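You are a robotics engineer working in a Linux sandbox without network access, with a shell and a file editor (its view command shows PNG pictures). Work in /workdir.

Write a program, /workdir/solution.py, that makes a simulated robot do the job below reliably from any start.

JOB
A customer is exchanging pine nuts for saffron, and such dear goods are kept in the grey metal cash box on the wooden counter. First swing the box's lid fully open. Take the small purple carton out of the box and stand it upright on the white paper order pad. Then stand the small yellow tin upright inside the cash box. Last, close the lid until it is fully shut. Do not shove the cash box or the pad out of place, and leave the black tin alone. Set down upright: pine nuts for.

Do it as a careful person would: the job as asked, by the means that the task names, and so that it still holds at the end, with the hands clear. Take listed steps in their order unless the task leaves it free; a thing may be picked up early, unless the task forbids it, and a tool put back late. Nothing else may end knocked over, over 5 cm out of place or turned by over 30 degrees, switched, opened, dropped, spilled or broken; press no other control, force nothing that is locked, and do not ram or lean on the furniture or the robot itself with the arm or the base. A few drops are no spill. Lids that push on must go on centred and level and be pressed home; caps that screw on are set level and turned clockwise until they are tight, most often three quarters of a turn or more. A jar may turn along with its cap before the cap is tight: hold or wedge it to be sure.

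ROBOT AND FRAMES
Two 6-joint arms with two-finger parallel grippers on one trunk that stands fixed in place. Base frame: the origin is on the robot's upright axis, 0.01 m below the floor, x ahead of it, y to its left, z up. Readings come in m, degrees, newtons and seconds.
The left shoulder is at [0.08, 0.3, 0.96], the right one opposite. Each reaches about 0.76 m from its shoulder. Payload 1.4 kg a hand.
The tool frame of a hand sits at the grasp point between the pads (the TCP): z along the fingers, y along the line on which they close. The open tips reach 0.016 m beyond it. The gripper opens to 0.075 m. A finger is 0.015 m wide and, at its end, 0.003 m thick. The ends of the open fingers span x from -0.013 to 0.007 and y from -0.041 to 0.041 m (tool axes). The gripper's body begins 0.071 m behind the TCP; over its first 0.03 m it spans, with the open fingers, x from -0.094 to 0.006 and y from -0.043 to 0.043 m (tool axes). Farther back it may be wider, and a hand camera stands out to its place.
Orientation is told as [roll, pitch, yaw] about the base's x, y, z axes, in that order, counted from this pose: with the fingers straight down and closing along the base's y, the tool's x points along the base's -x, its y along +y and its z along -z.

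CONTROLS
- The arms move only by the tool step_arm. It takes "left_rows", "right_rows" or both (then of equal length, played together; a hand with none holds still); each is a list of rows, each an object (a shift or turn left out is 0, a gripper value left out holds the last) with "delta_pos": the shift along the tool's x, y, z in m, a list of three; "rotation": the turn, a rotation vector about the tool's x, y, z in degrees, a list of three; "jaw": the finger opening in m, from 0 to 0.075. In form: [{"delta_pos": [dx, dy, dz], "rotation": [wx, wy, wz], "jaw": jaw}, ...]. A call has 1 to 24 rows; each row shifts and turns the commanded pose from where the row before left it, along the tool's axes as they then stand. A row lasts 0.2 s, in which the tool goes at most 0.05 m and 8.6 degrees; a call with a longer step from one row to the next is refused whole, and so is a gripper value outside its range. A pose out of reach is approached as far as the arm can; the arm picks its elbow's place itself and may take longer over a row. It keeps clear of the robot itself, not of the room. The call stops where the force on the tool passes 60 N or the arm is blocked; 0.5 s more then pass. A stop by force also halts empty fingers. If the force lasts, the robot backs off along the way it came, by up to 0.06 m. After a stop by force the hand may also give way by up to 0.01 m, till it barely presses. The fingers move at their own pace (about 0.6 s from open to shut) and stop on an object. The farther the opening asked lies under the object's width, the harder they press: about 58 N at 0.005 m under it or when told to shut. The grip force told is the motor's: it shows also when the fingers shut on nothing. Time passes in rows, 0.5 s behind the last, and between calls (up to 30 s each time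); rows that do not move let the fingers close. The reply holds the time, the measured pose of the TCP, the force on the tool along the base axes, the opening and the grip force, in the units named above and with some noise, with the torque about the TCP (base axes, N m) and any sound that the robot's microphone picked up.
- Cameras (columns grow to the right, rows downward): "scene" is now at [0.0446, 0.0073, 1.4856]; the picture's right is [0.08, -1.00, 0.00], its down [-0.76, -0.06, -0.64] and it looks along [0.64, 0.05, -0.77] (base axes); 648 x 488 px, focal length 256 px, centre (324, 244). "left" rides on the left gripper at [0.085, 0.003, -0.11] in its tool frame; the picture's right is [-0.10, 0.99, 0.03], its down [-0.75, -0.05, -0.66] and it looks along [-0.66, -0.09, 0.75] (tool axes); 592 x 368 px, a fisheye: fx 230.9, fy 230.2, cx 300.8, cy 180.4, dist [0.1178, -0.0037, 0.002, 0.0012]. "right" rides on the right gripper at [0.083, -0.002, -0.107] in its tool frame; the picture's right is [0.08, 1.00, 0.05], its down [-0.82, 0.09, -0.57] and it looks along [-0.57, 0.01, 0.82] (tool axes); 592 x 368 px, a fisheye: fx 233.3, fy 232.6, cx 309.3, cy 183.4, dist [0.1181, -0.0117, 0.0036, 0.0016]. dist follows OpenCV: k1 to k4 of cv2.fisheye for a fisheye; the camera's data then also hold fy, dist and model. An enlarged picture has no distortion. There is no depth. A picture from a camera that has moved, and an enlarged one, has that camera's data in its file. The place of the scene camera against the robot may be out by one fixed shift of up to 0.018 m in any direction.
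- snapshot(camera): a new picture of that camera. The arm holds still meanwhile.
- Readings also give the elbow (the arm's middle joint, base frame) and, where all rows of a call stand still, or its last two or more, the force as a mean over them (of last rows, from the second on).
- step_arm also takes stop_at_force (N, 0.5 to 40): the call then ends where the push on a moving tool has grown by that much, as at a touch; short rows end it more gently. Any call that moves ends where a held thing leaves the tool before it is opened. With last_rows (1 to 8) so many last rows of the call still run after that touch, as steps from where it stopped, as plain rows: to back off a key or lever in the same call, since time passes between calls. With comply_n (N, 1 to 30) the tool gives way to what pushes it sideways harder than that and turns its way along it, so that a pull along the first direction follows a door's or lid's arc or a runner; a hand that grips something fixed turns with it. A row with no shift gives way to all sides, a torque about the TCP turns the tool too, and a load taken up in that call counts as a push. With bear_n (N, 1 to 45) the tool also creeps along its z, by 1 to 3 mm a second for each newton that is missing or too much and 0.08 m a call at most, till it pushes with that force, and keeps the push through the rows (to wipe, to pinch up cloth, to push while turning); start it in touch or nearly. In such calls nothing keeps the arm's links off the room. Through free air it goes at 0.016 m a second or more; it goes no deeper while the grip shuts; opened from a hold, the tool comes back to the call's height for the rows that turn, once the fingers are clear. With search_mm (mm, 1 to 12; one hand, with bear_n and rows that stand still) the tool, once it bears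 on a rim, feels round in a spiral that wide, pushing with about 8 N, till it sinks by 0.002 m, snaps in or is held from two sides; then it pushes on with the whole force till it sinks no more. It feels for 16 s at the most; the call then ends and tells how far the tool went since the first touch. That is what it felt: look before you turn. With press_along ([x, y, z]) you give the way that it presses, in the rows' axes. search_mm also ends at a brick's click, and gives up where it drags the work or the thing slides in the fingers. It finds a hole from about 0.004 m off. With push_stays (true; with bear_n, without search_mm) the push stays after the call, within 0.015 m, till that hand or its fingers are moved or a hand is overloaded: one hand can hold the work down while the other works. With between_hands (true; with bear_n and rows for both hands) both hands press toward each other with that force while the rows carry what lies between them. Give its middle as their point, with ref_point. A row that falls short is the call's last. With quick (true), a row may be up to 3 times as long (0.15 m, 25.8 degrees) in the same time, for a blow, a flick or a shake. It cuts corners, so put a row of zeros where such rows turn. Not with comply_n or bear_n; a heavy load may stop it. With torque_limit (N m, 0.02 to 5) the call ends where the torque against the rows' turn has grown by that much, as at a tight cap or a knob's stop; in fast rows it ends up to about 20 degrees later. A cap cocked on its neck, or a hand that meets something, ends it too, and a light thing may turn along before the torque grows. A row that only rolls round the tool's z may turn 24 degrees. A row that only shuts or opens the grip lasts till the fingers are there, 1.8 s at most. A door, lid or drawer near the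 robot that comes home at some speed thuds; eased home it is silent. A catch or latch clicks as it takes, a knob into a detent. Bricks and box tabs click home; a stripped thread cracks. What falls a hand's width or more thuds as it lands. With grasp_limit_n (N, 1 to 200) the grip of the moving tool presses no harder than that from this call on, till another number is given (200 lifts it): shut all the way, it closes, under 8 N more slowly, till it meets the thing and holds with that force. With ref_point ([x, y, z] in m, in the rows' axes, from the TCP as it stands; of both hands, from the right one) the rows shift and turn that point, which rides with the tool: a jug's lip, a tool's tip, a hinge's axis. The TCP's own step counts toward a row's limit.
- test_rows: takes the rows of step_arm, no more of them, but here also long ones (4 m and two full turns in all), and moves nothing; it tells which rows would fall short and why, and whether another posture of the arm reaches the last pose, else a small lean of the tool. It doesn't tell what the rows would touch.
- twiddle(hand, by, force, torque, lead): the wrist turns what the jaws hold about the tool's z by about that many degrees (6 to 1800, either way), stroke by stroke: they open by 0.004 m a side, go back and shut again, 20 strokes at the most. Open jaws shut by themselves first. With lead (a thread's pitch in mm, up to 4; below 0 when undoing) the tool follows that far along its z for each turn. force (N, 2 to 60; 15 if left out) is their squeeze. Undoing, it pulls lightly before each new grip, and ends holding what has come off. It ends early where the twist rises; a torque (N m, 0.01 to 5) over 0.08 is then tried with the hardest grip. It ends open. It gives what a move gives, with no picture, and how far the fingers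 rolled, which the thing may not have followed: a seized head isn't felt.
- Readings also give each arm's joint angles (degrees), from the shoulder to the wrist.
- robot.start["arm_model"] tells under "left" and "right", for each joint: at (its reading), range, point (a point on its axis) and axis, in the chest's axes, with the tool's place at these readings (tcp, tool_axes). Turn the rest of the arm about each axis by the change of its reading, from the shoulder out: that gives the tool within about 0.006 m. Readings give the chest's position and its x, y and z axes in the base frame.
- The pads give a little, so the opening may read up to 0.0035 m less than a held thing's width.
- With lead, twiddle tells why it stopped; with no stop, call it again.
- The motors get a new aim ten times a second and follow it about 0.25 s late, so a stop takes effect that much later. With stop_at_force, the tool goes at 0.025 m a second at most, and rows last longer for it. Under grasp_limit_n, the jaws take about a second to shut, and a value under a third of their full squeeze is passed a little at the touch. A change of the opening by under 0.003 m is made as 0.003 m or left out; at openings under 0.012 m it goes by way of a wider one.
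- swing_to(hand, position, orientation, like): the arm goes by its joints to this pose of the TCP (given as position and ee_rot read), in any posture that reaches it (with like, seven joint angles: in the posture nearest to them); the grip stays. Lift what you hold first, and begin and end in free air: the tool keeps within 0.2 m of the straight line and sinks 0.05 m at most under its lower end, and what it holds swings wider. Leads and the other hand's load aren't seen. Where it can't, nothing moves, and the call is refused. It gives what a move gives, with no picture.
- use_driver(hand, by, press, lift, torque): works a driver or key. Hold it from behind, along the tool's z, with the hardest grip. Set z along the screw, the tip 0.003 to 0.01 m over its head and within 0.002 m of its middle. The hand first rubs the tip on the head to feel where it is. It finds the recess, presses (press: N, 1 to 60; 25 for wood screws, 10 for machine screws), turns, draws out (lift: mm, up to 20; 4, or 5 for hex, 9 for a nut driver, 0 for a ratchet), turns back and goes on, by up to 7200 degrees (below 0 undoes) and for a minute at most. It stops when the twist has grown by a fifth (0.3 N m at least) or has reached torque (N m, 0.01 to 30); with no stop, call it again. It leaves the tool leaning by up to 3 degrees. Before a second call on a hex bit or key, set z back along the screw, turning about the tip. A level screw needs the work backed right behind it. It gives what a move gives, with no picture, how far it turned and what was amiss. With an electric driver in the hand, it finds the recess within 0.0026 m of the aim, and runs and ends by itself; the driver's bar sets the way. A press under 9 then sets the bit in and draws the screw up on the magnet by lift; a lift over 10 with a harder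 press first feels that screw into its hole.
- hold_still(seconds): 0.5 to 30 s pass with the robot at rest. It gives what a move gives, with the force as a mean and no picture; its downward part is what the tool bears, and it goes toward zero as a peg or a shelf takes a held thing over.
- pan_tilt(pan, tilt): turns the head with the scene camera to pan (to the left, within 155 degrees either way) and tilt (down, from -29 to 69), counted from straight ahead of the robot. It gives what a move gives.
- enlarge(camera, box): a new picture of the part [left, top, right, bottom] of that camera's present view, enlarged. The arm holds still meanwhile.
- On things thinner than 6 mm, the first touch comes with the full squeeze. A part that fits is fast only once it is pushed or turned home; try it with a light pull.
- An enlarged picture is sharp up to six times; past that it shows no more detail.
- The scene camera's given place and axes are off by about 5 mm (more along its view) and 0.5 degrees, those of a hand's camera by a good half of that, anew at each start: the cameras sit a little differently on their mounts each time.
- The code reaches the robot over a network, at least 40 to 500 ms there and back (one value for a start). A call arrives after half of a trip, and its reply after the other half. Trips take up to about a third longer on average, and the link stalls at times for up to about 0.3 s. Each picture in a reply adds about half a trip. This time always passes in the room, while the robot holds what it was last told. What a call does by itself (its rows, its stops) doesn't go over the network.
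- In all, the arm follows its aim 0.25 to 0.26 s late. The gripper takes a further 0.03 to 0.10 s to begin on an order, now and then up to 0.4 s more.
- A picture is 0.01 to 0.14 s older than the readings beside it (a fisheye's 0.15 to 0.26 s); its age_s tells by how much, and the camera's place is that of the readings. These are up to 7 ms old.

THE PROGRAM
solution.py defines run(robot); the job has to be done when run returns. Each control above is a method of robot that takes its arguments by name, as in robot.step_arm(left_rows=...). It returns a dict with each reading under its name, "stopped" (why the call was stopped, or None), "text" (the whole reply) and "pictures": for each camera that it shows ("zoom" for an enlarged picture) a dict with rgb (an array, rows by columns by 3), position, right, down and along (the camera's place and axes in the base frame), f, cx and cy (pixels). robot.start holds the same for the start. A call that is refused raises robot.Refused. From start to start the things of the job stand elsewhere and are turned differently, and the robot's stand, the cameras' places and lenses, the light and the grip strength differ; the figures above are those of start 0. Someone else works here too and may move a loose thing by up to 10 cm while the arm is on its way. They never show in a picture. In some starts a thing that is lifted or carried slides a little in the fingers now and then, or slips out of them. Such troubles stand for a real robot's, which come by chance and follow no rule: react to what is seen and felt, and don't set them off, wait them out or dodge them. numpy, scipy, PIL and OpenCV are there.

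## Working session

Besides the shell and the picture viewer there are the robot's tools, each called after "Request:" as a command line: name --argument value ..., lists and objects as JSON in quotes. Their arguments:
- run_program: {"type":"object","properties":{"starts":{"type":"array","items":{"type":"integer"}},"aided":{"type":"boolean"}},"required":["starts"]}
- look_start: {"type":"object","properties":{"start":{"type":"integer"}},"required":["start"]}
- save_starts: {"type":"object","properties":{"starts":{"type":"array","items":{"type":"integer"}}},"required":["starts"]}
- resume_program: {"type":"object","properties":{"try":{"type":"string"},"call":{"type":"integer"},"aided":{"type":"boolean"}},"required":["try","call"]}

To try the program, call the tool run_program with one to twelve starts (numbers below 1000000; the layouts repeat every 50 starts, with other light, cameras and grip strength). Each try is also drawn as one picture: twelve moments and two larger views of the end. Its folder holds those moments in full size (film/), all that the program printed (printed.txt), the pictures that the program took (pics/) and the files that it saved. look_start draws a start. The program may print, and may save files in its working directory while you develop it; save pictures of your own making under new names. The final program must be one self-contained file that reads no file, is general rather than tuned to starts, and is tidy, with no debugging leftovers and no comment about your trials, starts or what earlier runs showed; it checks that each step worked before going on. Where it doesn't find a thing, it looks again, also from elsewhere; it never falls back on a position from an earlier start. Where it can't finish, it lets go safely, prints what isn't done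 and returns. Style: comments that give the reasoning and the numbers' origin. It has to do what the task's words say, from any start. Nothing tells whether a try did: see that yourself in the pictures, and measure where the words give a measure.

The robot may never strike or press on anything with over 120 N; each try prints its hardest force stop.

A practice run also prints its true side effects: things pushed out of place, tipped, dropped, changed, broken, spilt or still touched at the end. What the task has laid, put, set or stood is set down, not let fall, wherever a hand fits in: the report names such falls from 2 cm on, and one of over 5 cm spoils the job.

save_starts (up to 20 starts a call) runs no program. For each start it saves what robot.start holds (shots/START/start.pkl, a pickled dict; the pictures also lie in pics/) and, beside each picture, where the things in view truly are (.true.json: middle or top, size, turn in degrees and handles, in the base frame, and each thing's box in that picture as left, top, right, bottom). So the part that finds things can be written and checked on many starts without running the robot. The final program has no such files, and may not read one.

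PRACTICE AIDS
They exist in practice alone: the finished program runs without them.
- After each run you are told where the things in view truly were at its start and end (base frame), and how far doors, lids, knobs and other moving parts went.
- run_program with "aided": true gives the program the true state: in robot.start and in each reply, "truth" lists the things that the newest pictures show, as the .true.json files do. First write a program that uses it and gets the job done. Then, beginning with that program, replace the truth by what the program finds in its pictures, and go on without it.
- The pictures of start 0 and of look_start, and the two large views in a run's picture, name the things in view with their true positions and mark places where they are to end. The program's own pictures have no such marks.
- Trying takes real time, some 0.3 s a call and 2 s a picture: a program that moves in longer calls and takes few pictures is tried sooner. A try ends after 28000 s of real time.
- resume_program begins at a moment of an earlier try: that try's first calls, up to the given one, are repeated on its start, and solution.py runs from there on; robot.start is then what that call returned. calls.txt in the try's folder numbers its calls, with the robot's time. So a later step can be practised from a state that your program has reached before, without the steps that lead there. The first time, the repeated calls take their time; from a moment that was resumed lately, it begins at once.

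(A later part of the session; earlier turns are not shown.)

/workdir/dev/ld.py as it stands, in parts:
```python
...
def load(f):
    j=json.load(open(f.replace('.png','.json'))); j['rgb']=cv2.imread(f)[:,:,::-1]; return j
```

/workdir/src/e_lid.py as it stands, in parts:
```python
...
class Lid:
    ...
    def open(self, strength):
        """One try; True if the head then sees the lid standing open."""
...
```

```bash
cd /workdir; cat src/d_head.py src/f_carry.py src/g_job.py dev/dbg.py
```

```text
# ---------------------------------------------------------------- the head camera

class Head:
    """The scene camera. It has no depth, so it places things as if the counter were COUNTER high."""

    def __init__(self, robot):
        self.robot = robot
        self.view = None

    def look(self, pan=-8, tilt=50):
        self.robot.pan_tilt(pan=pan, tilt=tilt)
        self.view = View(self.robot.snapshot(camera="scene")["pictures"]["scene"])

    def close_up(self, point, width):
        """An enlarged picture that is so many metres wide at the point."""
        view = self.view
        rows, columns = view.light.shape
        half = np.array([1, rows / columns]) * view.picture["f"] * width / 2 / np.linalg.norm(point - view.eye)
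        middle = np.clip(view.pixels(point), half, [columns, rows] - half)
        box = [int(edge) for edge in (*(middle - half), *(middle + half))]
        return View(self.robot.enlarge(camera="scene", box=box)["pictures"]["zoom"], view)

    def find(self, kind):
        """The thing in the present view, or None."""
        thing = search(self.view, kind)
        if thing is None:
            return None
        near = self.close_up(thing.middle, max(kind.size) + 0.25)
        thing, share = thing.fitted(near, kind.colour(near), (0.02, 0.02, 1e-5, 10, 0.04))
        note(kind.name, near, thing, share)
        return thing if share > 0.25 else None

    def rear_edge(self, box):
        """The change of colour across the shut box's rear edge, in steps of 0.2 mm, where no arm hides it."""
        strip = box.at(grid(np.arange(0.05, 0.13, 0.0002), np.linspace(-0.11, -0.04, 40), [Box.size[2]]))
        view = self.close_up(strip.mean(0), 0.3)
        return gaussian_filter1d(view.sample(Box.colour(view), strip).reshape(-1, 40).mean(1), 4, order=1)

    def sees_lid_up(self, box):
        """The lid rests only shut or at its stop, and there it hides the wood behind the box."""
        self.look()
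        strip = box.at(grid(np.linspace(0.11, 0.14, 6), np.linspace(-0.1, -0.03, 12), [Box.size[2]]))
        say("wood behind", self.view.sample(self.view.wood, strip).mean())
        return self.view.sample(self.view.wood, strip).mean() < 0.4

    def lock_of(self, box):
        """Where the lock is; it shows whether the lid is up or down."""
        view = self.close_up(box.lock().middle, 0.3)
        return box.lock().best_shift(view, Lock.colour(view), np.eye(3)[:2], 0.04)[1].foot


# ---------------------------------------------------------------- carrying things

BITE = 0.022                # the TCP goes this far below a thing's top: above its middle, so that it hangs plumb
LIFT = 0.085                # carried things clear the tins and the box's wall (0.06) though the arm sags


TILTS = (10, 18, 25, 32, 39, 45, 50, 55)     # beyond 55 degrees the hand's camera would touch the counter

# A stance is the TCP's x, y and z with the hand's heading and tilt.
Grip = namedtuple("Grip", "cost arm stance width opening")


def pose_of(stance):
    return stance[:3], hand_axes(*stance[3:])


def shifted(stance, by):
    return stance + [*by, 0, 0]


def grip_stance(thing, heading, tilt):
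    """The fingers reach 4 mm past the thing's axis, so that a short aim still grips it."""
    return np.array([*(thing.foot + (thing.height - BITE) * UP + 0.004 * level(heading)), heading, tilt])


def within_reach(arm, stance):
    return np.array([*arm.reachable(*pose_of(stance)), *stance[3:]])


class Room:
    """What stands on the counter, as a cloud of points, and how a hand can get in between."""

    def __init__(self, view, box, solids, harmless):
        """solids and harmless are lists of the points of known things."""
        heights = COUNTER + np.arange(0, 0.25, 0.03)
        nearest = min(points[:, 0].min() for points in solids + harmless)
        bare = cv2.blur(view.wood * ramp(view.light, -1.1, -0.7), (5, 5))
        # Unknown things stand where neither wood nor a known thing shows. They are as high
        # as a tin at least, and may reach up for as long as no wood shows behind them.
        points = grid(np.arange(nearest - 0.05, 0.85, 0.012), np.arange(-0.55, box.foot[1], 0.012), heights)
        filled = view.sample(bare, points) < 0.45
        for known in solids + harmless:
            screen = Screen(view.eye, known.mean(0))
            filled[filled] = beyond_outline(screen.hull(known), screen.flat(points[filled])) > 0.008
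        columns = np.logical_and.accumulate(filled.reshape(-1, len(heights)), axis=1)
        columns[:, :3] = columns[:, :1]
        self.points = np.vstack([points[columns.ravel()], *solids])
        disc = np.array([radius * level(angle) for radius in (0.015, 0.035, 0.055) for angle in range(0, 360, 20)])
        spots = grid(np.arange(nearest - 0.06, 0.62, 0.04), np.arange(-0.3, box.foot[1], 0.04), [COUNTER])
        self.free_spots = spots[(view.sample(bare, spots[:, None] + disc) > 0.5).all(1)]

    def strain(self, arm, stance, opening):
        """The cost of going down to a stance: joints near their limits, things near the hand, awkward angles."""
        bearing, own = arm.bearing_of(stance[:3]), shifted(stance, arm.offset)
        slack = arm.slack([pose_of(shifted(own, 0.025 * UP))])
        if slack < 2:
            return np.inf
        high = within_reach(arm, shifted(own, LIFT * UP))
        slack = min(slack, arm.slack([pose_of(own), pose_of(high)]))
        if slack < 2:
            return np.inf
        spare = arm.slack([pose_of(shifted(own, 0.025 * UP + 0.02 * level(bearing)))])
        near = self.points[np.linalg.norm(self.points - stance[:3], axis=1) < 0.3] + arm.offset
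        gap = min(hand_gap(near, *pose_of(each), opening) for each in (own, high))
        return (8 * ramp(slack, 8, 0) + 12 * ramp(spare, 5, -20) + 10 * ramp(gap, 0.025, 0)
                + 3000 * max(0.004 - gap, 0) + 0.2 * abs(stance[4] - 25) + 0.04 * abs(stance[3] - bearing))

    def grips(self, arms, things):
        """For each arm, tilt and gripped width: the cheapest grip on any of the things, the first being preferred."""
        best = {}
        for arm, thing, tilt in product(arms, things, TILTS):
            bearing = arm.bearing_of(thing.foot)
            for heading, width in thing.holds():
                stance = grip_stance(thing, bearing + wrap(heading - bearing), tilt)
                # Wide jaws forgive more error of aim, narrow ones fit in beside a wall.
                for opening in {min(width + play, OPEN) for play in (0.012, 0.026)}:
                    cost = (self.strain(arm, stance, opening) + 400 * (width + 0.026 - opening)
                            + 100 * np.linalg.norm(thing.foot - things[0].foot))
                    if cost < (best[arm, tilt, width].cost if (arm, tilt, width) in best else np.inf):
                        best[arm, tilt, width] = Grip(cost, arm, stance, width, opening)
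        return best

    def plan(self, arms, thing, goals, stops):
        """The grips with which to take the thing and to set it down.

        It goes to one of the goals, or else to a stop from which the other
        hand, or the same in a better posture, can take it on. The hand's tilt
        has to stay the same on the way, as the thing is to stay upright.
        """
        def standing(spots):
            return self.grips(arms, [type(thing)(spot, heading, thing.scale)
                                     for spot in spots for heading in thing.headings])

        def trip(starts, ends):
            return min(((starts[key].cost + ends[key].cost, starts[key], ends[key]) for key in starts if key in ends),
                       key=lambda option: option[0], default=(np.inf, None, None))

        here, there = self.grips(arms, [thing]), standing(goals)
        best = trip(here, there)
        self.info = f"direct {best[0]:.0f}"
        for stop in stops if best[0] > 40 else ():
            between = standing([stop])
            first = trip(here, between)
            cost = first[0] + trip(between, there)[0] + 10
            if cost < best[0]:
                best = cost, *first[1:]
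                self.second = trip(between, there)
        return best

    def go(self, arm, end, **options):
        """Move through the air to a stance, drawing the hand in on the way as far as keeps it clear."""
        heading, fingers = heading_of(np.cross(arm.aim_axes[:, 1], UP)), arm.aim_axes[:, 2]
        start = np.array([*arm.aim, heading, heading_of((-fingers[2], fingers @ level(heading)))])

        def path(pulls):
            corners = [start, *(shifted(stance, -pull * level(arm.bearing_of(stance[:3])))
                                for stance, pull in zip((start, end), pulls)), end]
            return [within_reach(arm, stance) for first, second in zip(corners, corners[1:])
                    for stance in np.linspace(first, second, 1 + int(np.ceil(
                        max(abs(second - first) / [0.02, 0.02, 0.02, 7, 7]))))[1:]]

        def risk(stances):
            poses = [pose_of(stance) for stance in stances]
            gaps = np.array([hand_gap(self.points + arm.offset, *pose, OPEN) for pose in poses])
            return (np.maximum(1 - gaps / 0.04, 0) ** 2).sum() + 0.01 * len(poses) + max(-arm.slack(poses), 0) * 100

        stances = min(map(path, product((0, 0.05, 0.1, 0.16), repeat=2)), key=risk)
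        say("go", len(stances), risk(stances))
        return arm.follow([pose_of(stance) for stance in stances], **options)


class Errand:
    """Takes one thing with one hand and stands it elsewhere."""

    def __init__(self, room, thing, take, put):
        self.room, self.thing, self.take, self.put, self.arm = room, thing, take, put, take.arm

    def do(self):
        arm = self.arm
        if self.pick_up():
            self.set_down()
        self.room.go(arm, arm.home, jaw=OPEN)

    def sight(self, expected, reach):
        """Where the hand's camera sees the thing, or None."""
        view = self.arm.look()
        image = expected.colour(view)
        score, seen = expected.best_shift(view, image, np.array([level(self.take.stance[3] + 90), UP]), reach)
        seen, share = seen.fitted(view, image, (0.02, 0.02, 0.02, 2, 0.01))
        note("hand", view, seen, share)
        say("sight", (seen.foot - expected.foot) * 1000, seen.heading - expected.heading, score, share)
        return type(seen)(seen.foot, expected.heading, expected.scale) if score > 0.2 and share > 0.15 else None

    def over(self, thing, height):
        return shifted(grip_stance(thing, *self.take.stance[3:]), height * UP)

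    def rise(self, stance):
        """Go straight up from where the hand is, as far as the reach lets it."""
        arm = self.arm
        low = np.array([*arm.aim[:2], arm.position[2], *stance[3:]])
        return arm.follow([pose_of(within_reach(arm, shifted(low, height * UP)))
                           for height in np.linspace(0.01, LIFT + 0.01, 6)], step=0.01)

    def pick_up(self):
        """False if it has to be planned anew."""
        arm, take = self.arm, self.take
        seen = self.thing.moved(arm.offset)
        self.room.go(arm, self.over(seen, LIFT), jaw=take.opening)
        seen = self.sight(seen, 0.045)
        if seen is None:
            return False
        # A large difference from the head's view means that the thing has been moved, unless it repeats.
        offset = seen.foot - self.thing.foot
        surprise = min(np.linalg.norm((offset - known)[:2]) for known in (arm.offset, arm.doubted_offset))
        arm.doubted_offset = offset
        say("offset", offset * 1000)
        if surprise > 0.028:
            return False
        arm.offset = offset
        if arm.slack([pose_of(shifted(grip.stance, offset + 0.02 * UP)) for grip in (take, self.put)]) < 0:
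            return False
        across = level(take.stance[3] + 90)
        # The jaws open only some mm wider than the carton is long; if a tip lands on it, try to either side.
        for aside in (0, 0.003, -0.003, 0.006, -0.006):
            arm.move(*pose_of(within_reach(arm, self.over(seen, 0.052))), step=0.01)
            seen = self.sight(seen, 0.02)
            if seen is None:
                return False
            target = self.over(seen, 0)[:3] + aside * across
            arm.settle(target, 0.001, across[None])
            if arm.lower(target, steer=0.6):
                break
        else:
            self.rise(take.stance)
            return False
        arm.offset = seen.foot - self.thing.foot
        say("down", (arm.position - target) * 1000)
        note("down", arm.look(), seen, 0)
        arm.set_jaws(0, grasp_limit_n=seen.squeeze)
        say("gripped", arm.width, take.width)
        if abs(arm.width - take.width) > 0.009:
            arm.set_jaws(take.opening)
            self.rise(take.stance)
            return False
        return self.rise(take.stance) and self.holding()

    def holding(self):
        say("holding", self.arm.width)
        return self.arm.width > self.take.width - 0.012

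    def set_down(self):
        arm = self.arm
        stance = shifted(self.put.stance, arm.offset)
        self.room.go(arm, shifted(stance, (LIFT + 0.01) * UP))
        if not self.holding():
            return
        arm.follow([pose_of(within_reach(arm, shifted(stance, height * UP))) for height in (0.07, 0.05)], step=0.01)
        if arm.lower(stance[:3] + 0.015 * UP, steer=0.6):
            arm.lower(stance[:3] - 0.03 * UP)
        say("standing", (arm.position - stance[:3]) * 1000)
        arm.shift(0.005 * UP)
        arm.set_jaws(self.put.opening)
        say("released")
        self.rise(stance)
        say("risen")


# ---------------------------------------------------------------- the job

class Job:
    def __init__(self, robot):
        self.head, self.left, self.right = Head(robot), Arm(robot, "left"), Arm(robot, "right")
        self.arms = self.left, self.right
        self.lid = self.pad = None
        self.lid_is_up = False

    def find(self, kind):
        """Look for a thing with the head, then with the head turned, then with each hand."""
        for direction in ((), (12, 56), (-28, 44)):
            self.head.look(*direction)
            if thing := self.head.find(kind):
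                return thing
        for arm in self.arms:
            arm.travel(arm.base + [0.3, -0.05 * arm.outward, 0.2], hand_axes(-35 * arm.outward, 35))
            thing = search(arm.look(), kind)
            arm.park()
            if thing:
                return thing
        raise Failure(f"the {kind.name} is nowhere to be seen")

    def bring(self, kind, goals, arrived):
        """Carry a thing, in several legs if need be, until the head camera sees that it has arrived."""
        box = self.lid.seen
        for _ in range(10):
            thing = self.find(kind)
            if arrived(thing):
                return
            other = self.head.find(Tin if kind is Carton else Carton)
            solids = [box.opened() if self.lid_is_up else box.points(), *([other.points()] if other else [])]
            room = Room(self.head.view, box, solids, [self.pad.points(), thing.points()])
            stops = [*room.free_spots, *(box.at(grid((-0.01, -0.03), (-0.04, -0.065), [0.004])) if kind is Carton else [])]
            cost, take, put = room.plan(self.arms, thing, goals(room, thing), stops)
            say("plan", room.info, cost, take and (take.arm.side, float(take.width)), take and take.stance * [100, 100, 100, 1, 1], put and put.stance * [100, 100, 100, 1, 1])
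            if cost > 150:
                raise Failure(f"no hand can bring the {kind.name} to its place")
            Errand(room, thing, take, put).do()
        raise Failure(f"the {kind.name} does not get to its place")

    def open_lid(self):
        self.right.park()
        self.left.park()
        self.pad = self.find(Pad)
        place, strength, weakest = self.find(Box).foot, 1, 0

        def aside(room, tin):
            box = self.lid.seen
            spots = [spot for spot in room.free_spots if (spot - box.foot) @ level(box.heading - 90) > 0.14]
            return sorted(spots, key=lambda spot: np.linalg.norm(spot - tin.foot))[:5]

        for _ in range(7):
            self.lid = Lid(self.arms, self.head, self.find(Box))
            if np.linalg.norm(self.lid.seen.foot - place) > 0.035:
                raise Failure("another try would shove the cash box out of place")
            self.bring(Tin, aside, self.lid.has_room)
            self.lid_is_up = self.lid.open(strength)
            if self.lid_is_up:
                # The touch has shown how far the head misjudges distances; that holds for both arms.
                for arm in self.arms:
                    arm.offset = (self.lid.box.foot - self.lid.seen.foot) @ self.lid.ahead * self.lid.ahead
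                return
            # A click means that the lid came up but jumped off the finger.
            if "click" not in self.lid.arm.heard:
                weakest = min(strength + 1, len(Lid.FLICKS) - 1)
            strength = max(strength - 1, weakest)
        raise Failure("the lid does not come up")

    def take_carton_out(self):
        pad = self.pad
        nearer = -level(self.right.bearing_of(pad.foot))
        self.bring(Carton, lambda *_: [pad.foot + pad.height * UP + by * nearer for by in (0, 0.012, 0.024)],
                   lambda carton: pad.covers(carton.foot, 0.015))

    def put_tin_in(self):
        box = self.lid.seen
        self.bring(Tin, lambda *_: box.at(grid((-0.005, -0.025), (0, -0.03, -0.06), [0.004])),
                   lambda tin: box.covers(tin.foot, 0.015))

    def close_lid(self):
        self.lid.close()


def run(robot):
    job = Job(robot)
    steps = [("open the lid", job.open_lid), ("stand the carton on the pad", job.take_carton_out),
             ("stand the tin in the box", job.put_tin_in), ("shut the lid", job.close_lid)]
    for number, (_, step) in enumerate(steps):
        step()




import pickle as _pk, traceback as _tb
np.set_printoptions(precision=3, suppress=True, linewidth=200)
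_OUT, _T, _N, _LOG = [], {}, [0], []
def _state():
    l, b = _T.get('cash box lid'), _T.get('cash box')
    if not l or not b: return ''
    _T.setdefault('_b0', b); d = (np.array(b['centre']) - _T['_b0']['centre']) * 1000
    s = f"lid {l['now']} box {d[0]:.0f},{d[1]:.0f} y{b['yaw'] - _T['_b0']['yaw']:.0f} t{b['tilt']}"
    for n in ('saffron carton', 'pine nut tin'):
        if n in _T:
            t = _T[n]; k = (t['centre'], t['tilt'], t['yaw'])
            if _T.get('_' + n) != k: s += f" {n.split()[-1]} {t['centre']} t{t['tilt']} y{t['yaw']:.0f}"
            _T['_' + n] = k
    return s
def say(*a):
    _LOG.append(f'#{_N[0]} ' + ' '.join(str(np.round(x, 3 if abs(x).max() < 2 else 1)) if isinstance(x, np.ndarray) else f'{x:.4g}' if isinstance(x, float) else str(x) for x in a) + ' || ' + _state())
def note(tag, view, thing, score):
    _OUT.append(dict(tag=tag, picture=view.picture, grey=view.grey, n=_N[0], truth=dict(_T), thing=thing and (type(thing).__name__, thing.foot, thing.heading, thing.scale)))
    if thing: say('see', tag, thing.foot, float(thing.heading), float(thing.scale), 'score', float(score))
class _Wrap:
    def __init__(s, robot): s.robot, s.start, s.Refused = robot, robot.start, robot.Refused; s.take(robot.start)
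    def take(s, r): _T.update({t['name']: t for t in r.get('truth', []) if 'centre' in t})
    def __getattr__(s, name):
        def f(**kw):
            r = getattr(s.robot, name)(**kw); _N[0] += 1; s.take(r)
            h = [l for l in r['text'].splitlines() if l.startswith('heard')]
            if r.get('stopped') or h: say('!!', r.get('stopped'), h)
            return r
        return f
_run = run
def run(robot):
    try: _run(_Wrap(robot))
    except Exception as e: print(repr(e)); _LOG.append(_tb.format_exc())
    finally:
        say('end'); _pk.dump(_OUT, open('out.pkl', 'wb')); open('log.txt', 'w').write('\n'.join(_LOG) + '\n')
```

```bash
cd /workdir; cat src/b_see.py; cat dev/x_flick.py dev/dyn.py
```

```text
# ---------------------------------------------------------------- pictures

def densest(samples, start, width):
    """The densest spot of a cloud of samples near start (mean shift)."""
    spot = np.array(start, float)
    for factor in (3, 2, 2, 1, 1, 1, 1):
        weight = np.exp(-0.5 * (((samples - spot) / (factor * width)) ** 2).sum(1)) + 1e-30
        spot = weight @ samples / weight.sum()
    return spot


class View:
    """A picture with its camera and with colours that the light does not change.

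    red = ln(R/G) and yellow = ln(G/B) are counted from the picture's commonest
    tint, which is the grey of wall, box and robot. On that scale the wood lies
    near (0.24, 0.30), the tin's label near (0.16, 0.6) and the carton near
    (0.43, -0.4).
    """

    def __init__(self, picture, whole=None):
        self.picture = picture
        self.eye = np.array(picture["position"], float)
        self.axes = np.column_stack([picture[name] for name in ("right", "down", "along")])
        # The offset of 6 grey levels keeps the grain of dark parts from looking coloured.
        log = np.log(cv2.GaussianBlur(picture["rgb"].astype(np.float32), (0, 0), 0.7) + 6)
        tint = log[..., :2] - log[..., 1:]
        self.grey = whole.grey if whole else densest(tint[::3, ::3][log[::3, ::3, 1] > 3], (0, 0), 0.04)
        self.red, self.yellow = np.moveaxis(tint - self.grey, 2, 0)
        self.wood = ramp(np.minimum(self.red / 0.24, self.yellow / 0.30), 0.15, 0.75)
        wooden = self.wood >= 0.8 * self.wood.max()
        self.wood_tint = whole.wood_tint if whole else densest(tint[wooden][::9] - self.grey, (0.24, 0.30), 0.04)
        self.light = log.mean(2) - np.percentile(log.mean(2)[wooden], 60)

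    def pixels(self, points):
        camera = self.picture
        x, y, z = np.moveaxis((points - self.eye) @ self.axes, -1, 0)
        if camera.get("model") == "fisheye":
            radius = np.hypot(x, y) + 1e-12
            angle = np.arctan2(radius, z)
            scale = angle * np.polyval([*camera["dist"][::-1], 1], angle ** 2) / radius
        else:
            scale = 1 / np.maximum(z, 1e-3)
        return camera["cx"] + camera["f"] * x * scale, camera["cy"] + camera.get("fy", camera["f"]) * y * scale

    def sample(self, image, points, outside=0.0):
        columns, rows = self.pixels(points)
        return map_coordinates(image, [rows, columns], order=1, cval=outside)


class Screen:
    """The plane through a point that faces an eye; outlines are compared on it, in metres."""

    def __init__(self, eye, point):
        self.eye, self.point = eye, point
        self.distance = np.linalg.norm(point - eye)
        self.normal = unit(point - eye)
        across = unit(np.cross(self.normal, UP))
        self.axes = np.array([across, np.cross(across, self.normal)])

    def flat(self, points):
        rays = points - self.eye
        return rays @ self.axes.T * (self.distance / (rays @ self.normal))[..., None]

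    def solid(self, flat):
        return self.point + flat @ self.axes

    def hull(self, points):
        flat = self.flat(points)
        return flat[cv2.convexHull(flat.astype(np.float32), returnPoints=False)[:, 0]]


def along_outline(polygon, count):
    """Evenly spaced points on a counter-clockwise polygon, and the outward normals there."""
    sides = np.roll(polygon, -1, 0) - polygon
    lengths = np.linalg.norm(sides, axis=1) + 1e-12
    ends = np.cumsum(lengths)
    at = (np.arange(count) + 0.5) / count * ends[-1]
    side = np.searchsorted(ends, at)
    forward = sides[side] / lengths[side, None]
    points = polygon[side] + forward * (at - ends[side] + lengths[side])[:, None]
    return points, forward[:, ::-1] * [1, -1]


def beyond_outline(polygon, points):
    """Signed distance of points from a counter-clockwise polygon (outside is positive)."""
    sides = np.roll(polygon, -1, 0) - polygon
    offsets = points[:, None] - polygon
    share = np.clip((offsets * sides).sum(2) / ((sides ** 2).sum(1) + 1e-18), 0, 1)
    gaps = np.linalg.norm(offsets - share[..., None] * sides, axis=2)
    outward = np.sign(offsets[..., 0] * sides[:, 1] - offsets[..., 1] * sides[:, 0])
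    return (gaps * outward)[np.arange(len(points)), gaps.argmin(1)]


def rounded_rectangle(half_x, half_y, radius, height):
    angles = np.radians([corner + step for corner in (0, 90, 180, 270) for step in (1, 30, 60, 89)])
    cos, sin = np.cos(angles), np.sin(angles)
    return np.column_stack([np.sign(cos) * (half_x - radius) + radius * cos,
                            np.sign(sin) * (half_y - radius) + radius * sin,
                            np.full(len(angles), height)])


# ---------------------------------------------------------------- things

class Thing:
    """An upright thing: the middle of its foot, its heading and its size against the usual one.

    A kind of thing gives its shape and its colour. The usual sizes only start
    the fit; place, heading and size all come from the pictures.
    """

    headings = (0,)
    least_score = 0.4

    def __init__(self, foot, heading=0.0, scale=1.0):
        self.foot, self.heading, self.scale = np.array(foot, float), heading, scale

    def moved(self, shift):
        return type(self)(self.foot + shift, self.heading, self.scale)

    def at(self, local):
        """A point of the usual-size shape in the base frame."""
        return self.foot + self.scale * np.asarray(local) @ turn(UP, self.heading).T

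    def covers(self, points, margin=0.0):
        """Whether the points lie over the thing's footprint, by at least the margin."""
        local = (points - self.foot) @ turn(UP, self.heading)
        return bool((abs(local[..., :2]) < np.multiply(self.size[:2], self.scale / 2) - margin).all())

    @property
    def height(self):
        return self.size[2] * self.scale

    @property
    def middle(self):
        return self.foot + UP * self.height / 2

    def points(self):
        return self.at(grid(np.linspace(-0.5, 0.5, 3), np.linspace(-0.5, 0.5, 5), (0, 0.5, 1)) * self.size)

    def outline(self, screen):
        return screen.hull(self.points())

    def doubt(self, view):
        """What speaks against a match, beyond its colour."""
        return 0.0

    def best_shift(self, view, image, directions, reach):
        """Slide the outline along two directions to where it is fullest of the thing's colour."""
        screen = Screen(view.eye, self.middle)
        rim, normals = along_outline(self.outline(screen), 36)
        step = min(self.size[:2]) / 12
        centre = rim.mean(0)
        inside, outside = np.vstack([rim - step * normals, (rim[::2] + centre) / 2]), rim + 1.5 * step * normals
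        # The upper part counts more, since the box's wall may hide the lower one.
        weights = 1 + (inside[:, 1] - centre[1]) / np.ptp(rim[:, 1])
        steps = np.arange(-(reach // step), reach // step + 1) * step
        shifts = np.stack(np.meshgrid(steps, steps), -1).reshape(-1, 2) @ directions
        scores = (view.sample(image, screen.solid(inside) + shifts[:, None]) @ weights / weights.sum()
                  - view.sample(image, screen.solid(outside) + shifts[:, None]).mean(1))
        return scores.max(), self.moved(shifts[scores.argmax()])

    def edges(self, view, image, reach):
        """Points in space on the rays where the thing's colour ends, near its outline."""
        screen = Screen(view.eye, self.middle)
        rim, normals = along_outline(self.outline(screen), 120)
        offsets = np.linspace(-1.5, 1.5, 61) * reach
        lines = rim[:, None] + offsets[:, None] * normals[:, None]
        profiles = view.sample(image, screen.solid(lines), outside=np.nan)
        seen = ~np.isnan(profiles).any(1)
        profiles = gaussian_filter1d(np.nan_to_num(profiles), 0.7, axis=0, mode="wrap")
        fall = -gaussian_filter1d(profiles, 2.5, axis=1, order=1, mode="nearest")
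        best = (fall * np.exp(-0.5 * (offsets / (1.5 * reach)) ** 2)).argmax(1)
        before = np.arange(len(offsets)) < best[:, None]
        drop = (profiles * before).max(1) - np.where(before, 1, profiles).min(1)
        return screen.solid(lines[np.arange(len(rim)), best][seen & (drop > 0.45)])

    def fitted(self, view, image, freedom):
        """Fit the outline to the colour's edges.

        freedom is how far x, y, z, heading and scale may plausibly be off.
        Returns the fitted thing and the share of its outline that was seen.
        """
        start, freedom = np.array([*self.foot, self.heading, self.scale]), np.array(freedom)
        screen = Screen(view.eye, self.middle)
        noise = max(0.0006, 0.5 * screen.distance / view.picture["f"])

        def varied(change):
            values = start + change * freedom
            return type(self)(values[:3], *values[3:])

        def misfit(change):
            gaps = beyond_outline(varied(change).outline(screen), edges) / noise
            # Stray edges count little (Cauchy), and neighbouring points err together (0.3).
            return np.r_[0.3 * np.sign(gaps) * np.sqrt(np.log1p((gaps / slack) ** 2)) * slack, change]

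        change = np.zeros(5)
        for part in (1, 0.7, 0.4, 0.3):
            reach = max(part * min(self.size[:2]) / 6, 2.5 * noise)
            slack = max(1, reach / noise / 4)
            edges = screen.flat(varied(change).edges(view, image, reach))
            if len(edges) < 15:
                return self, 0.0
            change = least_squares(misfit, change, diff_step=1e-3, max_nfev=15).x
        gaps = beyond_outline(varied(change).outline(screen), edges)
        return varied(change), (abs(gaps) < 3 * noise).sum() / 120


class Box(Thing):
    """The shut cash box. Its own x runs from the lock to the hinge, its y to the left."""

    name = "cash box"
    size = (0.168, 0.250, 0.087)
    headings = range(-45, 46, 5)
    HINGE = np.array([0.0855, 0, 0.055])
    STOP = 105

    def lock(self):
        return Lock(self.at((-0.088, 0, 0.020)), self.heading, self.scale)

    def opened(self):
        """Points on the walls and on the lid at its stop."""
        walls = along_outline(rounded_rectangle(0.082, 0.123, 0.002, 0)[:, :2], 100)[0]
        lid = grid(np.linspace(-0.09, 0.08, 15), np.linspace(-0.127, 0.127, 21), (self.HINGE[2], self.size[2]))
        return self.at([*((x, y, z) for x, y in walls for z in (0, 0.03, self.HINGE[2])),
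                        *(self.HINGE + (lid - self.HINGE) @ turn([0, 1, 0], self.STOP).T)])

    def points(self):
        x, y, z = self.size
        return self.at(np.vstack([rounded_rectangle(x / 2, y / 2, 0.008, 0.012),
                                  rounded_rectangle(x / 2, y / 2, 0.008, z - 0.010),
                                  rounded_rectangle(x / 2 - 0.010, y / 2 - 0.010, 0.008, z)]))

    @staticmethod
    def colour(view):
        return (1 - view.wood) * ramp(view.light, -0.55, -0.25)


class Pad(Thing):
    name = "order pad"
    size = (0.090, 0.127, 0.008)
    headings = range(-90, 90, 10)

    @staticmethod
    def colour(view):
        """White paper, or the red strip that binds it."""
        return np.maximum(ramp(view.light, 0.15, 0.65) * (1 - view.wood), ramp(view.red - view.yellow, 0.2, 0.5))

    def doubt(self, view):
        """Unlike other white or red patches, the pad has wood all round it."""
        ring = along_outline(rounded_rectangle(0.06, 0.08, 0.01, 0)[:, :2], 40)[0]
        return 0.5 * (1 - view.sample(view.wood, self.at(np.pad(ring, ((0, 0), (0, 1))))).mean())


class Carton(Thing):
    name = "purple carton"
    size = (0.035, 0.066, 0.060)
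    headings = range(-90, 90, 15)
    least_score = 0.25
    squeeze = 10

    def holds(self):
        """The headings from which a hand can take it, each with the width between the jaws."""
        return [(self.heading + 90 * quarter, self.size[1 - quarter % 2] * self.scale) for quarter in range(4)]

    @staticmethod
    def colour(view):
        return ramp(np.minimum(view.red, -view.yellow), 0.05, 0.25) * ramp(view.red, 0.95, 0.75)


class Tin(Thing):
    name = "yellow tin"
    size = (0.046, 0.046, 0.0595)
    squeeze = 25

    def holds(self):
        return [(heading, self.size[0] * self.scale) for heading in range(-105, 106, 15)]

    @staticmethod
    def colour(view):
        """Yellower for its redness than the wood, whose own hue changes with the light."""
        hue = np.clip(view.wood_tint[1] / max(view.wood_tint[0], 0.1), 1.15, 1.8)
        return ramp(view.yellow - hue * np.maximum(view.red, 0.08), 0.06, 0.18)

    def outline(self, screen):
        """The near side of the label; the metal top and rims have no colour of their own."""
        radius, towards = self.size[0] * self.scale / 2, screen.eye - self.foot
        spread = np.arccos(min(radius / np.hypot(*towards[:2]), 0.9))
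        angles = np.arctan2(towards[1], towards[0]) + np.linspace(-spread, spread, 15)
        arc = self.foot + radius * np.column_stack([np.cos(angles), np.sin(angles), 0 * angles])
        return screen.flat(np.vstack([arc + 0.07 * self.height * UP, arc[::-1] + 0.93 * self.height * UP]))


class Lock(Thing):
    """The shiny disc in the middle of the box's front wall, just under the lid's lip. It mirrors the wood."""

    size = (0.020, 0.020, 0.020)

    @staticmethod
    def colour(view):
        return ramp(view.red + view.yellow, 0.12, 0.4)

    def points(self):
        radius = self.size[2] / 2
        return self.at(rounded_rectangle(radius, radius, radius, 0)[:, ::-1] + [0, 0, radius])


def search(view, kind):
    """The best match for a kind of thing on the part of the counter that the arms reach, or None."""
    image = kind.colour(view)
    spots = grid(np.arange(0.33, 0.8, 0.12), np.arange(-0.5, 0.35, 0.12), [COUNTER])
    matches = [kind(spot, heading).best_shift(view, image, np.eye(3)[:2], 0.06)
               for spot in spots for heading in kind.headings]
    score, thing = max(matches, key=lambda match: match[0] - match[1].doubt(view))
    return thing if score > kind.least_score else None


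VAR=[(149,12,12,32,14),(148,12,20,32,14),(146,12,30,32,14),(148,25,20,35,14),(146,25,32,35,14),(142,25,45,35,14),(149,0,12,30,14),(148,0,20,30,14),(149,-12,4,28,14),(149,-12,14,28,14),(149,-25,4,28,14),(149,-25,14,28,14),(149,6,15,30,14),(148,18,24,32,14)]
def run(robot):
    job=Job(robot); job.right.park(); job.left.park()
    lid=Lid(job.arms,job.head,job.find(Box)); lid.has_room(job.find(Tin)); arm=lid.arm
    arm.travel(*lid.before(0.07, 0.05), jaw=OPEN); arm.move(*lid.before(-0.005, 0.05)); lid.aim_at_lock(0.05)
    lid.touch_wall(0.04); lead=(arm.aim - arm.position) @ lid.ahead
    arm.move(*lid.before(-0.03, 0.025), step=0.01); lid.aim_at_lock(0.024)
    H=lambda:np.array(_T['cash box lid']['handles'][0]); Y=lambda:heading_of(np.array(_T['cash box lid']['pivot'])-H())
    h0,y0,b0=H(),Y(),lid.box; res=[]
    try:
      for stroke,pitch,f1,end,fwd,*more in VAR:
        h=H(); pv=np.array(_T['cash box lid']['pivot']); b=Box(b0.foot,b0.heading+Y()-y0,b0.scale); lid.box=b.moved(b0.lock().foot-b.lock().foot+h-h0); u=lid.ahead=level(b.heading); start,ax=lid.before(-0.035)
        arm.move(start+0.01*UP-0.025*u,ax, step=0.02)
        arm.move(start - 0.02*u, step=0.01); arm.settle(start, 0.002, UP[None]); arm.shift((0.019 + lead) * u, step=0.005); z0=arm.position[2]-start[2]
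        top = arm.aim + stroke/1000*UP + f1/1000*u, turn(level(lid.box.heading + 90), pitch) @ arm.aim_axes
        arm.heard=''; P=[top,lid.lifting(end,fwd/1000)]+([lid.lifting(more[0],more[1]/1000)] if more else [])
        if arm.slack(P)<0: res.append('lim'); continue
        n0=robot.hold_still(seconds=0.5)['t']; arm.follow(P, step=0.15, quick=True)
        ang=_T['cash box lid']['now']; tl=_T['cash box']['tilt']; c='c' if 'click' in arm.heard else ''
        say('flick',stroke,pitch,end,z0,(arm.position-arm.aim)*1000,robot.hold_still(seconds=0.5)['t']-n0)
        if ang>3 or tl>3: arm.follow([lid.lifting(x) for x in [*range(end,2,-5),0]],step=0.01)
        if tl>3: arm.move(*lid.before(-0.02), step=0.01)
        arm.shift(-(0.025+(arm.aim-lid.before(0)[0])@u)*u,step=0.01); d=(_T['cash box lid']['pivot']-pv)@u*1000
        res.append(f"{abs(ang):.0f}{c}{f'T{tl}' if tl>2 else ''}/{d:.0f}")
    finally: print('RES',arm.side,lid.skew,' '.join(f'{r:8}' for r in res))
# rough model of the arm's own lag (PD joints, point masses), to see how the fingertip strays in a quick move
from see import *
exec(open('/workdir/src/c_arm.py').read()+open('/workdir/src/e_lid.py').read())
class R0: start=pickle.load(open('/workdir/shots/0/start.pkl','rb'))
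def chain(arm,q):
    out, across = level(q[0]), level(q[0] + 90)
    upper, fore, link = (turn(across, a) @ UP for a in np.cumsum(q[1:4]) - [0, arm.KINK, 0])
    sq=np.cross(across,link); p,ax=arm.pose(q)
    s=arm.base+arm.SHOULDER*out; e=s+arm.UPPER*upper; w=e+arm.FORE*fore; w2=w+arm.WRIST*link
    O=[arm.base,s,e,w,w2,w2]; A=[UP,across,across,across,-sq,ax[:,2]]
    M=[((s+e)/2,1.47,2),((e+w)/2,0.98,3),(w+0.06*link,0.47,4),(w2+0.04*ax[:,2],0.4,5),(w2+0.09*ax[:,2]+0.02*ax[:,0],0.7,6)]
    def J(P,n=6): return np.array([np.cross(A[i],P-O[i])*(i<n) for i in range(6)]).T
    H=np.diag([.032]*3+[.004]*3)+sum(m*J(P,n).T@J(P,n) for P,m,n in M)
    return p,ax,H,J
def fly(arm,start,poses,sign,T=0.9,kd=np.array([5,5,5,1.5,1.5,1.5]),load=None):
    P=[start]
    for p,a in poses:
        p0,a0=P[-1]; P+=[((p0+p)/2,a0@from_rotvec(rotvec(a0.T@a)/2)),(p,a)]
    Q=np.radians([arm.joints(*x) for x in P]); q=Q[0].copy(); v=np.zeros(6); dt=0.004; tr=[]
    for t in np.arange(0,T,dt):
        qc=np.array([np.interp(t,np.arange(len(Q))*0.1,Q[:,i]) for i in range(6)])
        p,ax,H,J=chain(arm,np.degrees(q)); tip=p+TIP*ax[:,2]-sign*OPEN/2*ax[:,1]; tr.append(tip)
        tau=arm.STIFFNESS*(qc-q)
        if load is not None and tip[2]>load: tau=tau+J(tip).T@(-2.2*UP)
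        v=np.linalg.solve(H+dt*np.diag(kd),H@v+dt*tau); q=q+dt*v
    return np.array(tr)
if __name__=='__main__':
  arm=Arm(R0,'left')
  for s in (0,3):
    box=true_things(layout(s)['T'])[Box]; ahead=level(box.heading); left=level(box.heading+90)
    for roll,tilt,skew,d,lean,pitch,hold in ((-90,80,-5,.09,.04,0,15),(-90,80,-5,.13,.04,0,15),(90,75,0,.149,.04,0,17),(90,75,0,.149,.12,0,25),(90,75,0,.149,.04,0,35),(90,75,0,.149,.1,0,38),(90,75,0,.149,.16,0,20),(90,75,0,.12,.08,0,20),(90,75,0,.11,.1,15,22),(90,75,0,.149,.15,15,30)):
        lid=Lid(box,arm,box.heading+skew,roll); st=lid.hand(lid.rim(0)-0.035*UP,tilt)
        top=(st[0]+d*unit(UP+lean*ahead),turn(left,pitch)@st[1]); h=lid.bearing(hold,lid.hand(lid.rim(hold),tilt-pitch/2),1.5)
        tr=fly(arm,st,[top,h],np.sign(st[1][2,1]),load=lid.rim(0)[2])-box.at(HINGE)
        z=tr[:,2]; r=np.where(z>0,np.hypot(tr@ahead,z),-tr@ahead)-RIM*box.scale; n=z.argmax(); f=lambda a,zz:np.interp(zz,z[:n+1],a[:n+1],right=np.nan)
        zs=[0,.02,.04,.06,.08,.1]
        print(s,roll,tilt,d,lean,pitch,hold,'out',np.round(f(r,zs)*1000),f'max {r.max()*1000:.0f} min {r.min()*1000:.0f} side {(tr@left).min()*1000:.0f} {(tr@left).max()*1000:.0f} v {f(np.gradient(z)/.004,0):.2f} top {z.max():.3f}')
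```

```bash
cd /workdir; cat dev/x_hold.py; cat dev/build.sh dev/l.sh dev/g.sh; ls runs | tail -20
```

```text
TA,HA,RA,SK,TB,YB,ZA=56,-35,-64,22,78,0.024,0.045
def wrench(arm, position, axes, force, torque=np.zeros(3)):
    joints = arm.joints(position, axes); p0, R0 = arm.pose(joints); tau = []; torque=torque+np.cross(0.014*axes[:,2],force)
    for step in 0.01*np.eye(6):
        p, R = arm.pose(joints+step); tau.append(((p-p0)@force + np.radians(rotvec(R@R0.T))@torque)/np.radians(0.01))
    return arm.pose(np.clip(joints+np.degrees(np.array(tau)/arm.STIFFNESS),arm.LOWEST,arm.HIGHEST))
_SEEN=[]
def both(robot, seq, **opt):
    kw={}
    for goals in seq:
        for a,(p,R) in goals.items():
            kw.setdefault(a.side+'_rows',[]).append(dict(delta_pos=((p-a.aim)@a.aim_axes).tolist(),rotation=rotvec(a.aim_axes.T@R).tolist())); a.aim,a.aim_axes=p,R
    t=robot.test_rows(**kw)['text']
    if 'fall short' in t: say('TEST',t[:300].replace('\n',' '))
    r=robot.step_arm(**kw,**opt)
    for a in goals: a.read(r)
    return r
def locate(lid):
    arm=lid.arm; arm.travel(*lid.before(0.07, 0.05), jaw=OPEN); arm.move(*lid.before(-0.005, 0.05)); lid.aim_at_lock(0.05)
    lid.touch_wall(0.04); arm.move(*lid.before(-0.03, 0.025), step=0.01); lid.aim_at_lock(0.024)
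def pic(job,box,tag):
    v=job.head.close_up(box.at((-0.07,0.06,0.05)),0.45); note(tag,v,None,0)
def creep(job,box,arm):
    edge=job.head.rear_edge(box)
    for _ in range(24):
        arm.shift(0.004*level(box.heading))
        if np.correlate(job.head.rear_edge(box), edge, "full").argmax() - len(edge) + 1>=3: return
def run(robot):
    job=Job(robot); job.right.park(); job.left.park(); box=job.find(Box); A,B=job.left,job.right
    lb=Lid(job.arms,job.head,box); lb.arm,lb.skew=B,SK
    lb.flip=-1; u,v=level(box.heading),level(box.heading+90)
    ax=hand_axes(box.heading+HA,TA,RA); tipo=ax@[0,OPEN/2,TIP]; own=box
    top=own.at((-0.04,0.085,0.087))-tipo
    A.travel(top+0.07*UP,ax); A.move(top+0.035*UP,step=0.01); A.lower(top-0.04*UP); own=own.moved((A.position-top)[2]*UP); say('top',(A.position-top)*1000)
    front=own.at((-0.085,0.085,0.05))-tipo
    A.follow([(own.at((-0.04,0.085,0.11))-tipo,ax),(front+0.045*UP-0.045*u,ax),(front-0.025*u,ax)],step=0.015); creep(job,box,A); say('front',(A.position-front)*1000)
    own=own.moved(((A.position-front)@u+0.004)*u)
    pa=own.at((-0.058,0.125,ZA))-tipo
    A.follow([(own.at(p)-tipo,ax) for p in ((-0.11,0.085,0.05),(-0.11,0.155,0.05),(-0.058,0.155,ZA))],step=0.012); A.settle(pa,0.002,np.array([u,UP]))
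    locate(lb)
    bx=hand_axes(box.heading+lb.skew,TB,-90); pb=lb.rim(0)+0.006*UP+YB*v-TIP*bx[:,2]
    B.move(pb-0.02*u,bx,jaw=0.03,step=0.01); B.settle(pb,0.0015,UP[None]); B.shift(((pb-B.aim)@u+0.003)*u,step=0.005); say('at lip',(B.position-pb)*1000)
    B.set_jaws(0,grasp_limit_n=200); say('lip',B.width,(B.position-pb)*1000,B.joints(pb,bx)); pb=B.position; bx=B.axes
    def goal_b(P,L):
        R=turn(v,0.08*L); tip=pb+0.014*bx[:,2]
        return wrench(B,tip-0.014*R@bx[:,2],R@bx,L*UP+0.9*P*(v+0.1*u),0.02*L*v+0.015*L*u)
    for L in np.arange(3,16,1.0):
        both(robot,[{B:goal_b(0,L)}]); say('W',L,np.round((B.position-pb)*1000))
        if _T['cash box']['tilt']>2 or _T['cash box lid']['now']>2: break
    both(robot,[{B:goal_b(0,l)} for l in np.linspace(L,1,10)])
    A.shift(-0.045*v,step=0.005)
    say('A at',(A.position-pa)*1000,A.joints(pa,ax)); pa=A.position; ax=A.axes; B.heard=''
    def goals(L):
        D=max(1.2*L-6,0.5*L); P=D/0.72+1; FA=P*(-v-0.1*u)-D*UP
        return {A:wrench(A,pa,ax,FA,np.cross(OPEN/2*ax[:,1],FA)),B:goal_b(P,L)}
    both(robot,[goals(l) for l in np.arange(2,11.0)]); base=10
    for L in range(12,36,2):
        new=min(L,14); r=both(robot,[goals(l) for l in [*np.linspace(base,L,(L-base)//2+1)[1:],L,L,*np.linspace(L,new,(L-new)//2+1)[1:]]]); base=new
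        say('L',L,np.round((A.position-pa)*1000),np.round((B.position-pb)*1000),B.width*1000,np.round(rotvec(B.axes@bx.T),1))
        if _T['cash box lid']['now']>2.5 or _T['cash box']['tilt']>7 or B.width<0.003 or r['stopped']: break
    print('RES L',L,_state()[:50],B.width,A.width)
def felt(arm):
    q=arm.joints(arm.position,arm.axes); p0,R0=arm.pose(q); J=[]
    for step in 0.01*np.eye(6):
        p,R=arm.pose(q+step); J.append(np.r_[p+0.014*R[:,2]-p0-0.014*R0[:,2],np.radians(rotvec(R@R0.T))]/np.radians(0.01))
    w=np.linalg.solve(J,np.radians(arm.joints(arm.aim,arm.aim_axes)-q)*arm.STIFFNESS); return w[:3],w[3:]
cd /workdir; cat src/[a-z]_*.py $1 dev/dbg.py > solution.py; python dev/chk.py
# logs of a run (default: the last), without the lines that match a pattern
cd /workdir; n=$1; [ "$n" = "-" ] && n=$(ls runs | tail -1 | cut -c1-3)
for r in runs/$n*; do echo "== $r"; grep -v '^ ' $r/log.txt | grep -v "${2:-see }" | sed 's/lid 105.0 box/B/; s/  */ /g; s/\[ /[/g; s/ \]/]/g' | cut -c1-${3:-190}; done
# logs of a run (default: the last), only the lines that match a pattern
cd /workdir; n=$1; [ "$n" = "-" ] && n=$(ls runs | tail -1 | cut -c1-3)
for r in runs/$n*; do echo "== $r"; grep -v '^ ' $r/log.txt | grep -E "$2" | sed 's/lid 105.0 box/B/; s/  */ /g; s/\[ /[/g; s/ \]/]/g' | sed "${4:-s/ carton \[.*//; s/ tin \[.*//}" | cut -c1-${3:-190}; done
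062_start64
062_start65
063_start57
063_start64
063_start65
064_start57
064_start59
064_start64
064_start65
065_start64
066_start57
066_start59
066_start64
066_start65
067_start59
067_start60
067_start64
068_start60
068_start62
068_start64
```

View /workdir/start0/pics/000_scene.png

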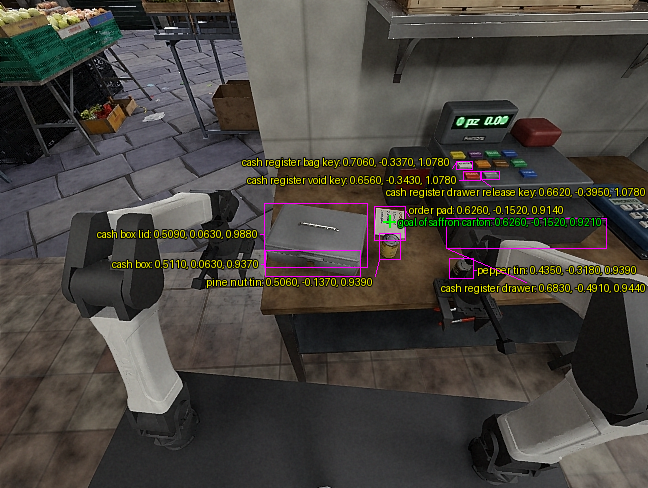

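```bash
cd /workdir; ls runs/068_start60 runs/068_start60/pics | head -60; cat shots/0/pics/*scene*.true.json | python -c "
import json,sys
for t in json.load(sys.stdin) if True else []:
    print(t)
" 2>&1 | head -30; ls pics | head -80
```

```text
runs/068_start60:
calls.txt
film
film.png
log.txt
out.pkl
pics
printed.txt
solution.py

runs/068_start60/pics:
000_left.json
000_left.png
000_right.json
000_right.png
000_scene.json
000_scene.png
007_scene.json
007_scene.png
008_zoom.json
008_zoom.png
024_zoom.json
024_zoom.png
026_zoom.json
026_zoom.png
028_zoom.json
028_zoom.png
030_zoom.json
030_zoom.png
032_zoom.json
032_zoom.png
035_zoom.json
035_zoom.png
037_zoom.json
037_zoom.png
039_zoom.json
039_zoom.png
041_zoom.json
041_zoom.png
043_zoom.json
043_zoom.png
046_zoom.json
046_zoom.png
048_zoom.json
048_zoom.png
057_right.json
057_right.png
060_zoom.json
060_zoom.png
062_zoom.json
062_zoom.png
064_zoom.json
064_zoom.png
066_zoom.json
066_zoom.png
069_zoom.json
069_zoom.png
071_zoom.json
071_zoom.png
073_zoom.json
time_s
things
a.png
m.png
m1.png
```

```bash
cd /workdir; python -c "
import json,glob
d=json.load(open(glob.glob('shots/0/pics/*scene*.true.json')[0]))
for t in d['things']: print(t)
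"; cat runs/068_start60/printed.txt | head -30
```

```text
{'name': 'cash box lid', 'centre': [0.509, 0.063, 0.988], 'handles': [[0.423, 0.075, 0.971]], 'moves': 'turns', 'axis': [0.15, 0.99, 0.0], 'pivot': [0.597, 0.05, 0.965], 'now': -0.0, 'shut_open': [0.0, 105.0], 'box': [264, 203, 367, 267]}
{'name': 'saffron carton', 'centre': [0.491, 0.065, 0.944], 'size': [0.066, 0.035, 0.06], 'yaw': 82.0, 'tilt': 0, 'foot_top_z': [0.914, 0.974]}
{'name': 'order pad', 'centre': [0.626, -0.152, 0.914], 'size': [0.127, 0.09, 0.008], 'yaw': 174.0, 'tilt': 0, 'foot_top_z': [0.91, 0.918], 'box': [374, 206, 405, 240]}
{'name': 'pine nut tin', 'centre': [0.506, -0.137, 0.939], 'size': [0.045, 0.045, 0.058], 'yaw': -167.0, 'tilt': 0, 'foot_top_z': [0.91, 0.968], 'box': [379, 233, 400, 259]}
{'name': 'pepper tin', 'centre': [0.435, -0.318, 0.939], 'size': [0.045, 0.045, 0.058], 'yaw': 79.0, 'tilt': 0, 'foot_top_z': [0.91, 0.968], 'box': [449, 258, 473, 278]}
{'name': 'cash box', 'centre': [0.511, 0.063, 0.937], 'size': [0.254, 0.171, 0.054], 'yaw': -98.0, 'tilt': 0, 'foot_top_z': [0.91, 0.964], 'box': [265, 250, 360, 276]}
{'name': 'cash register void key', 'centre': [0.656, -0.343, 1.078], 'handles': [[0.656, -0.343, 1.082]], 'moves': 'slides', 'axis': [0.0, 0.0, -1.0], 'now': -0.0, 'shut_open': [0.0, 0.004], 'box': [463, 171, 480, 180]}
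{'name': 'cash register drawer release key', 'centre': [0.662, -0.395, 1.078], 'handles': [[0.662, -0.395, 1.082]], 'moves': 'slides', 'axis': [0.0, 0.0, -1.0], 'now': -0.0, 'shut_open': [0.0, 0.004], 'box': [481, 171, 499, 179]}
{'name': 'cash register drawer', 'centre': [0.683, -0.491, 0.944], 'handles': [[0.562, -0.506, 0.998]], 'moves': 'slides', 'axis': [-0.99, -0.12, 0.0], 'now': 0.0, 'shut_open': [0.0, 0.24], 'box': [446, 218, 606, 248]}
{'name': 'cash register bag key', 'centre': [0.706, -0.337, 1.078], 'handles': [[0.706, -0.337, 1.082]], 'moves': 'slides', 'axis': [0.0, 0.0, -1.0], 'now': -0.0, 'shut_open': [0.0, 0.004], 'box': [456, 161, 472, 169]}
RES L 22 lid 0.0 box 6,-3 y-1 t0 0.009 0.075
```

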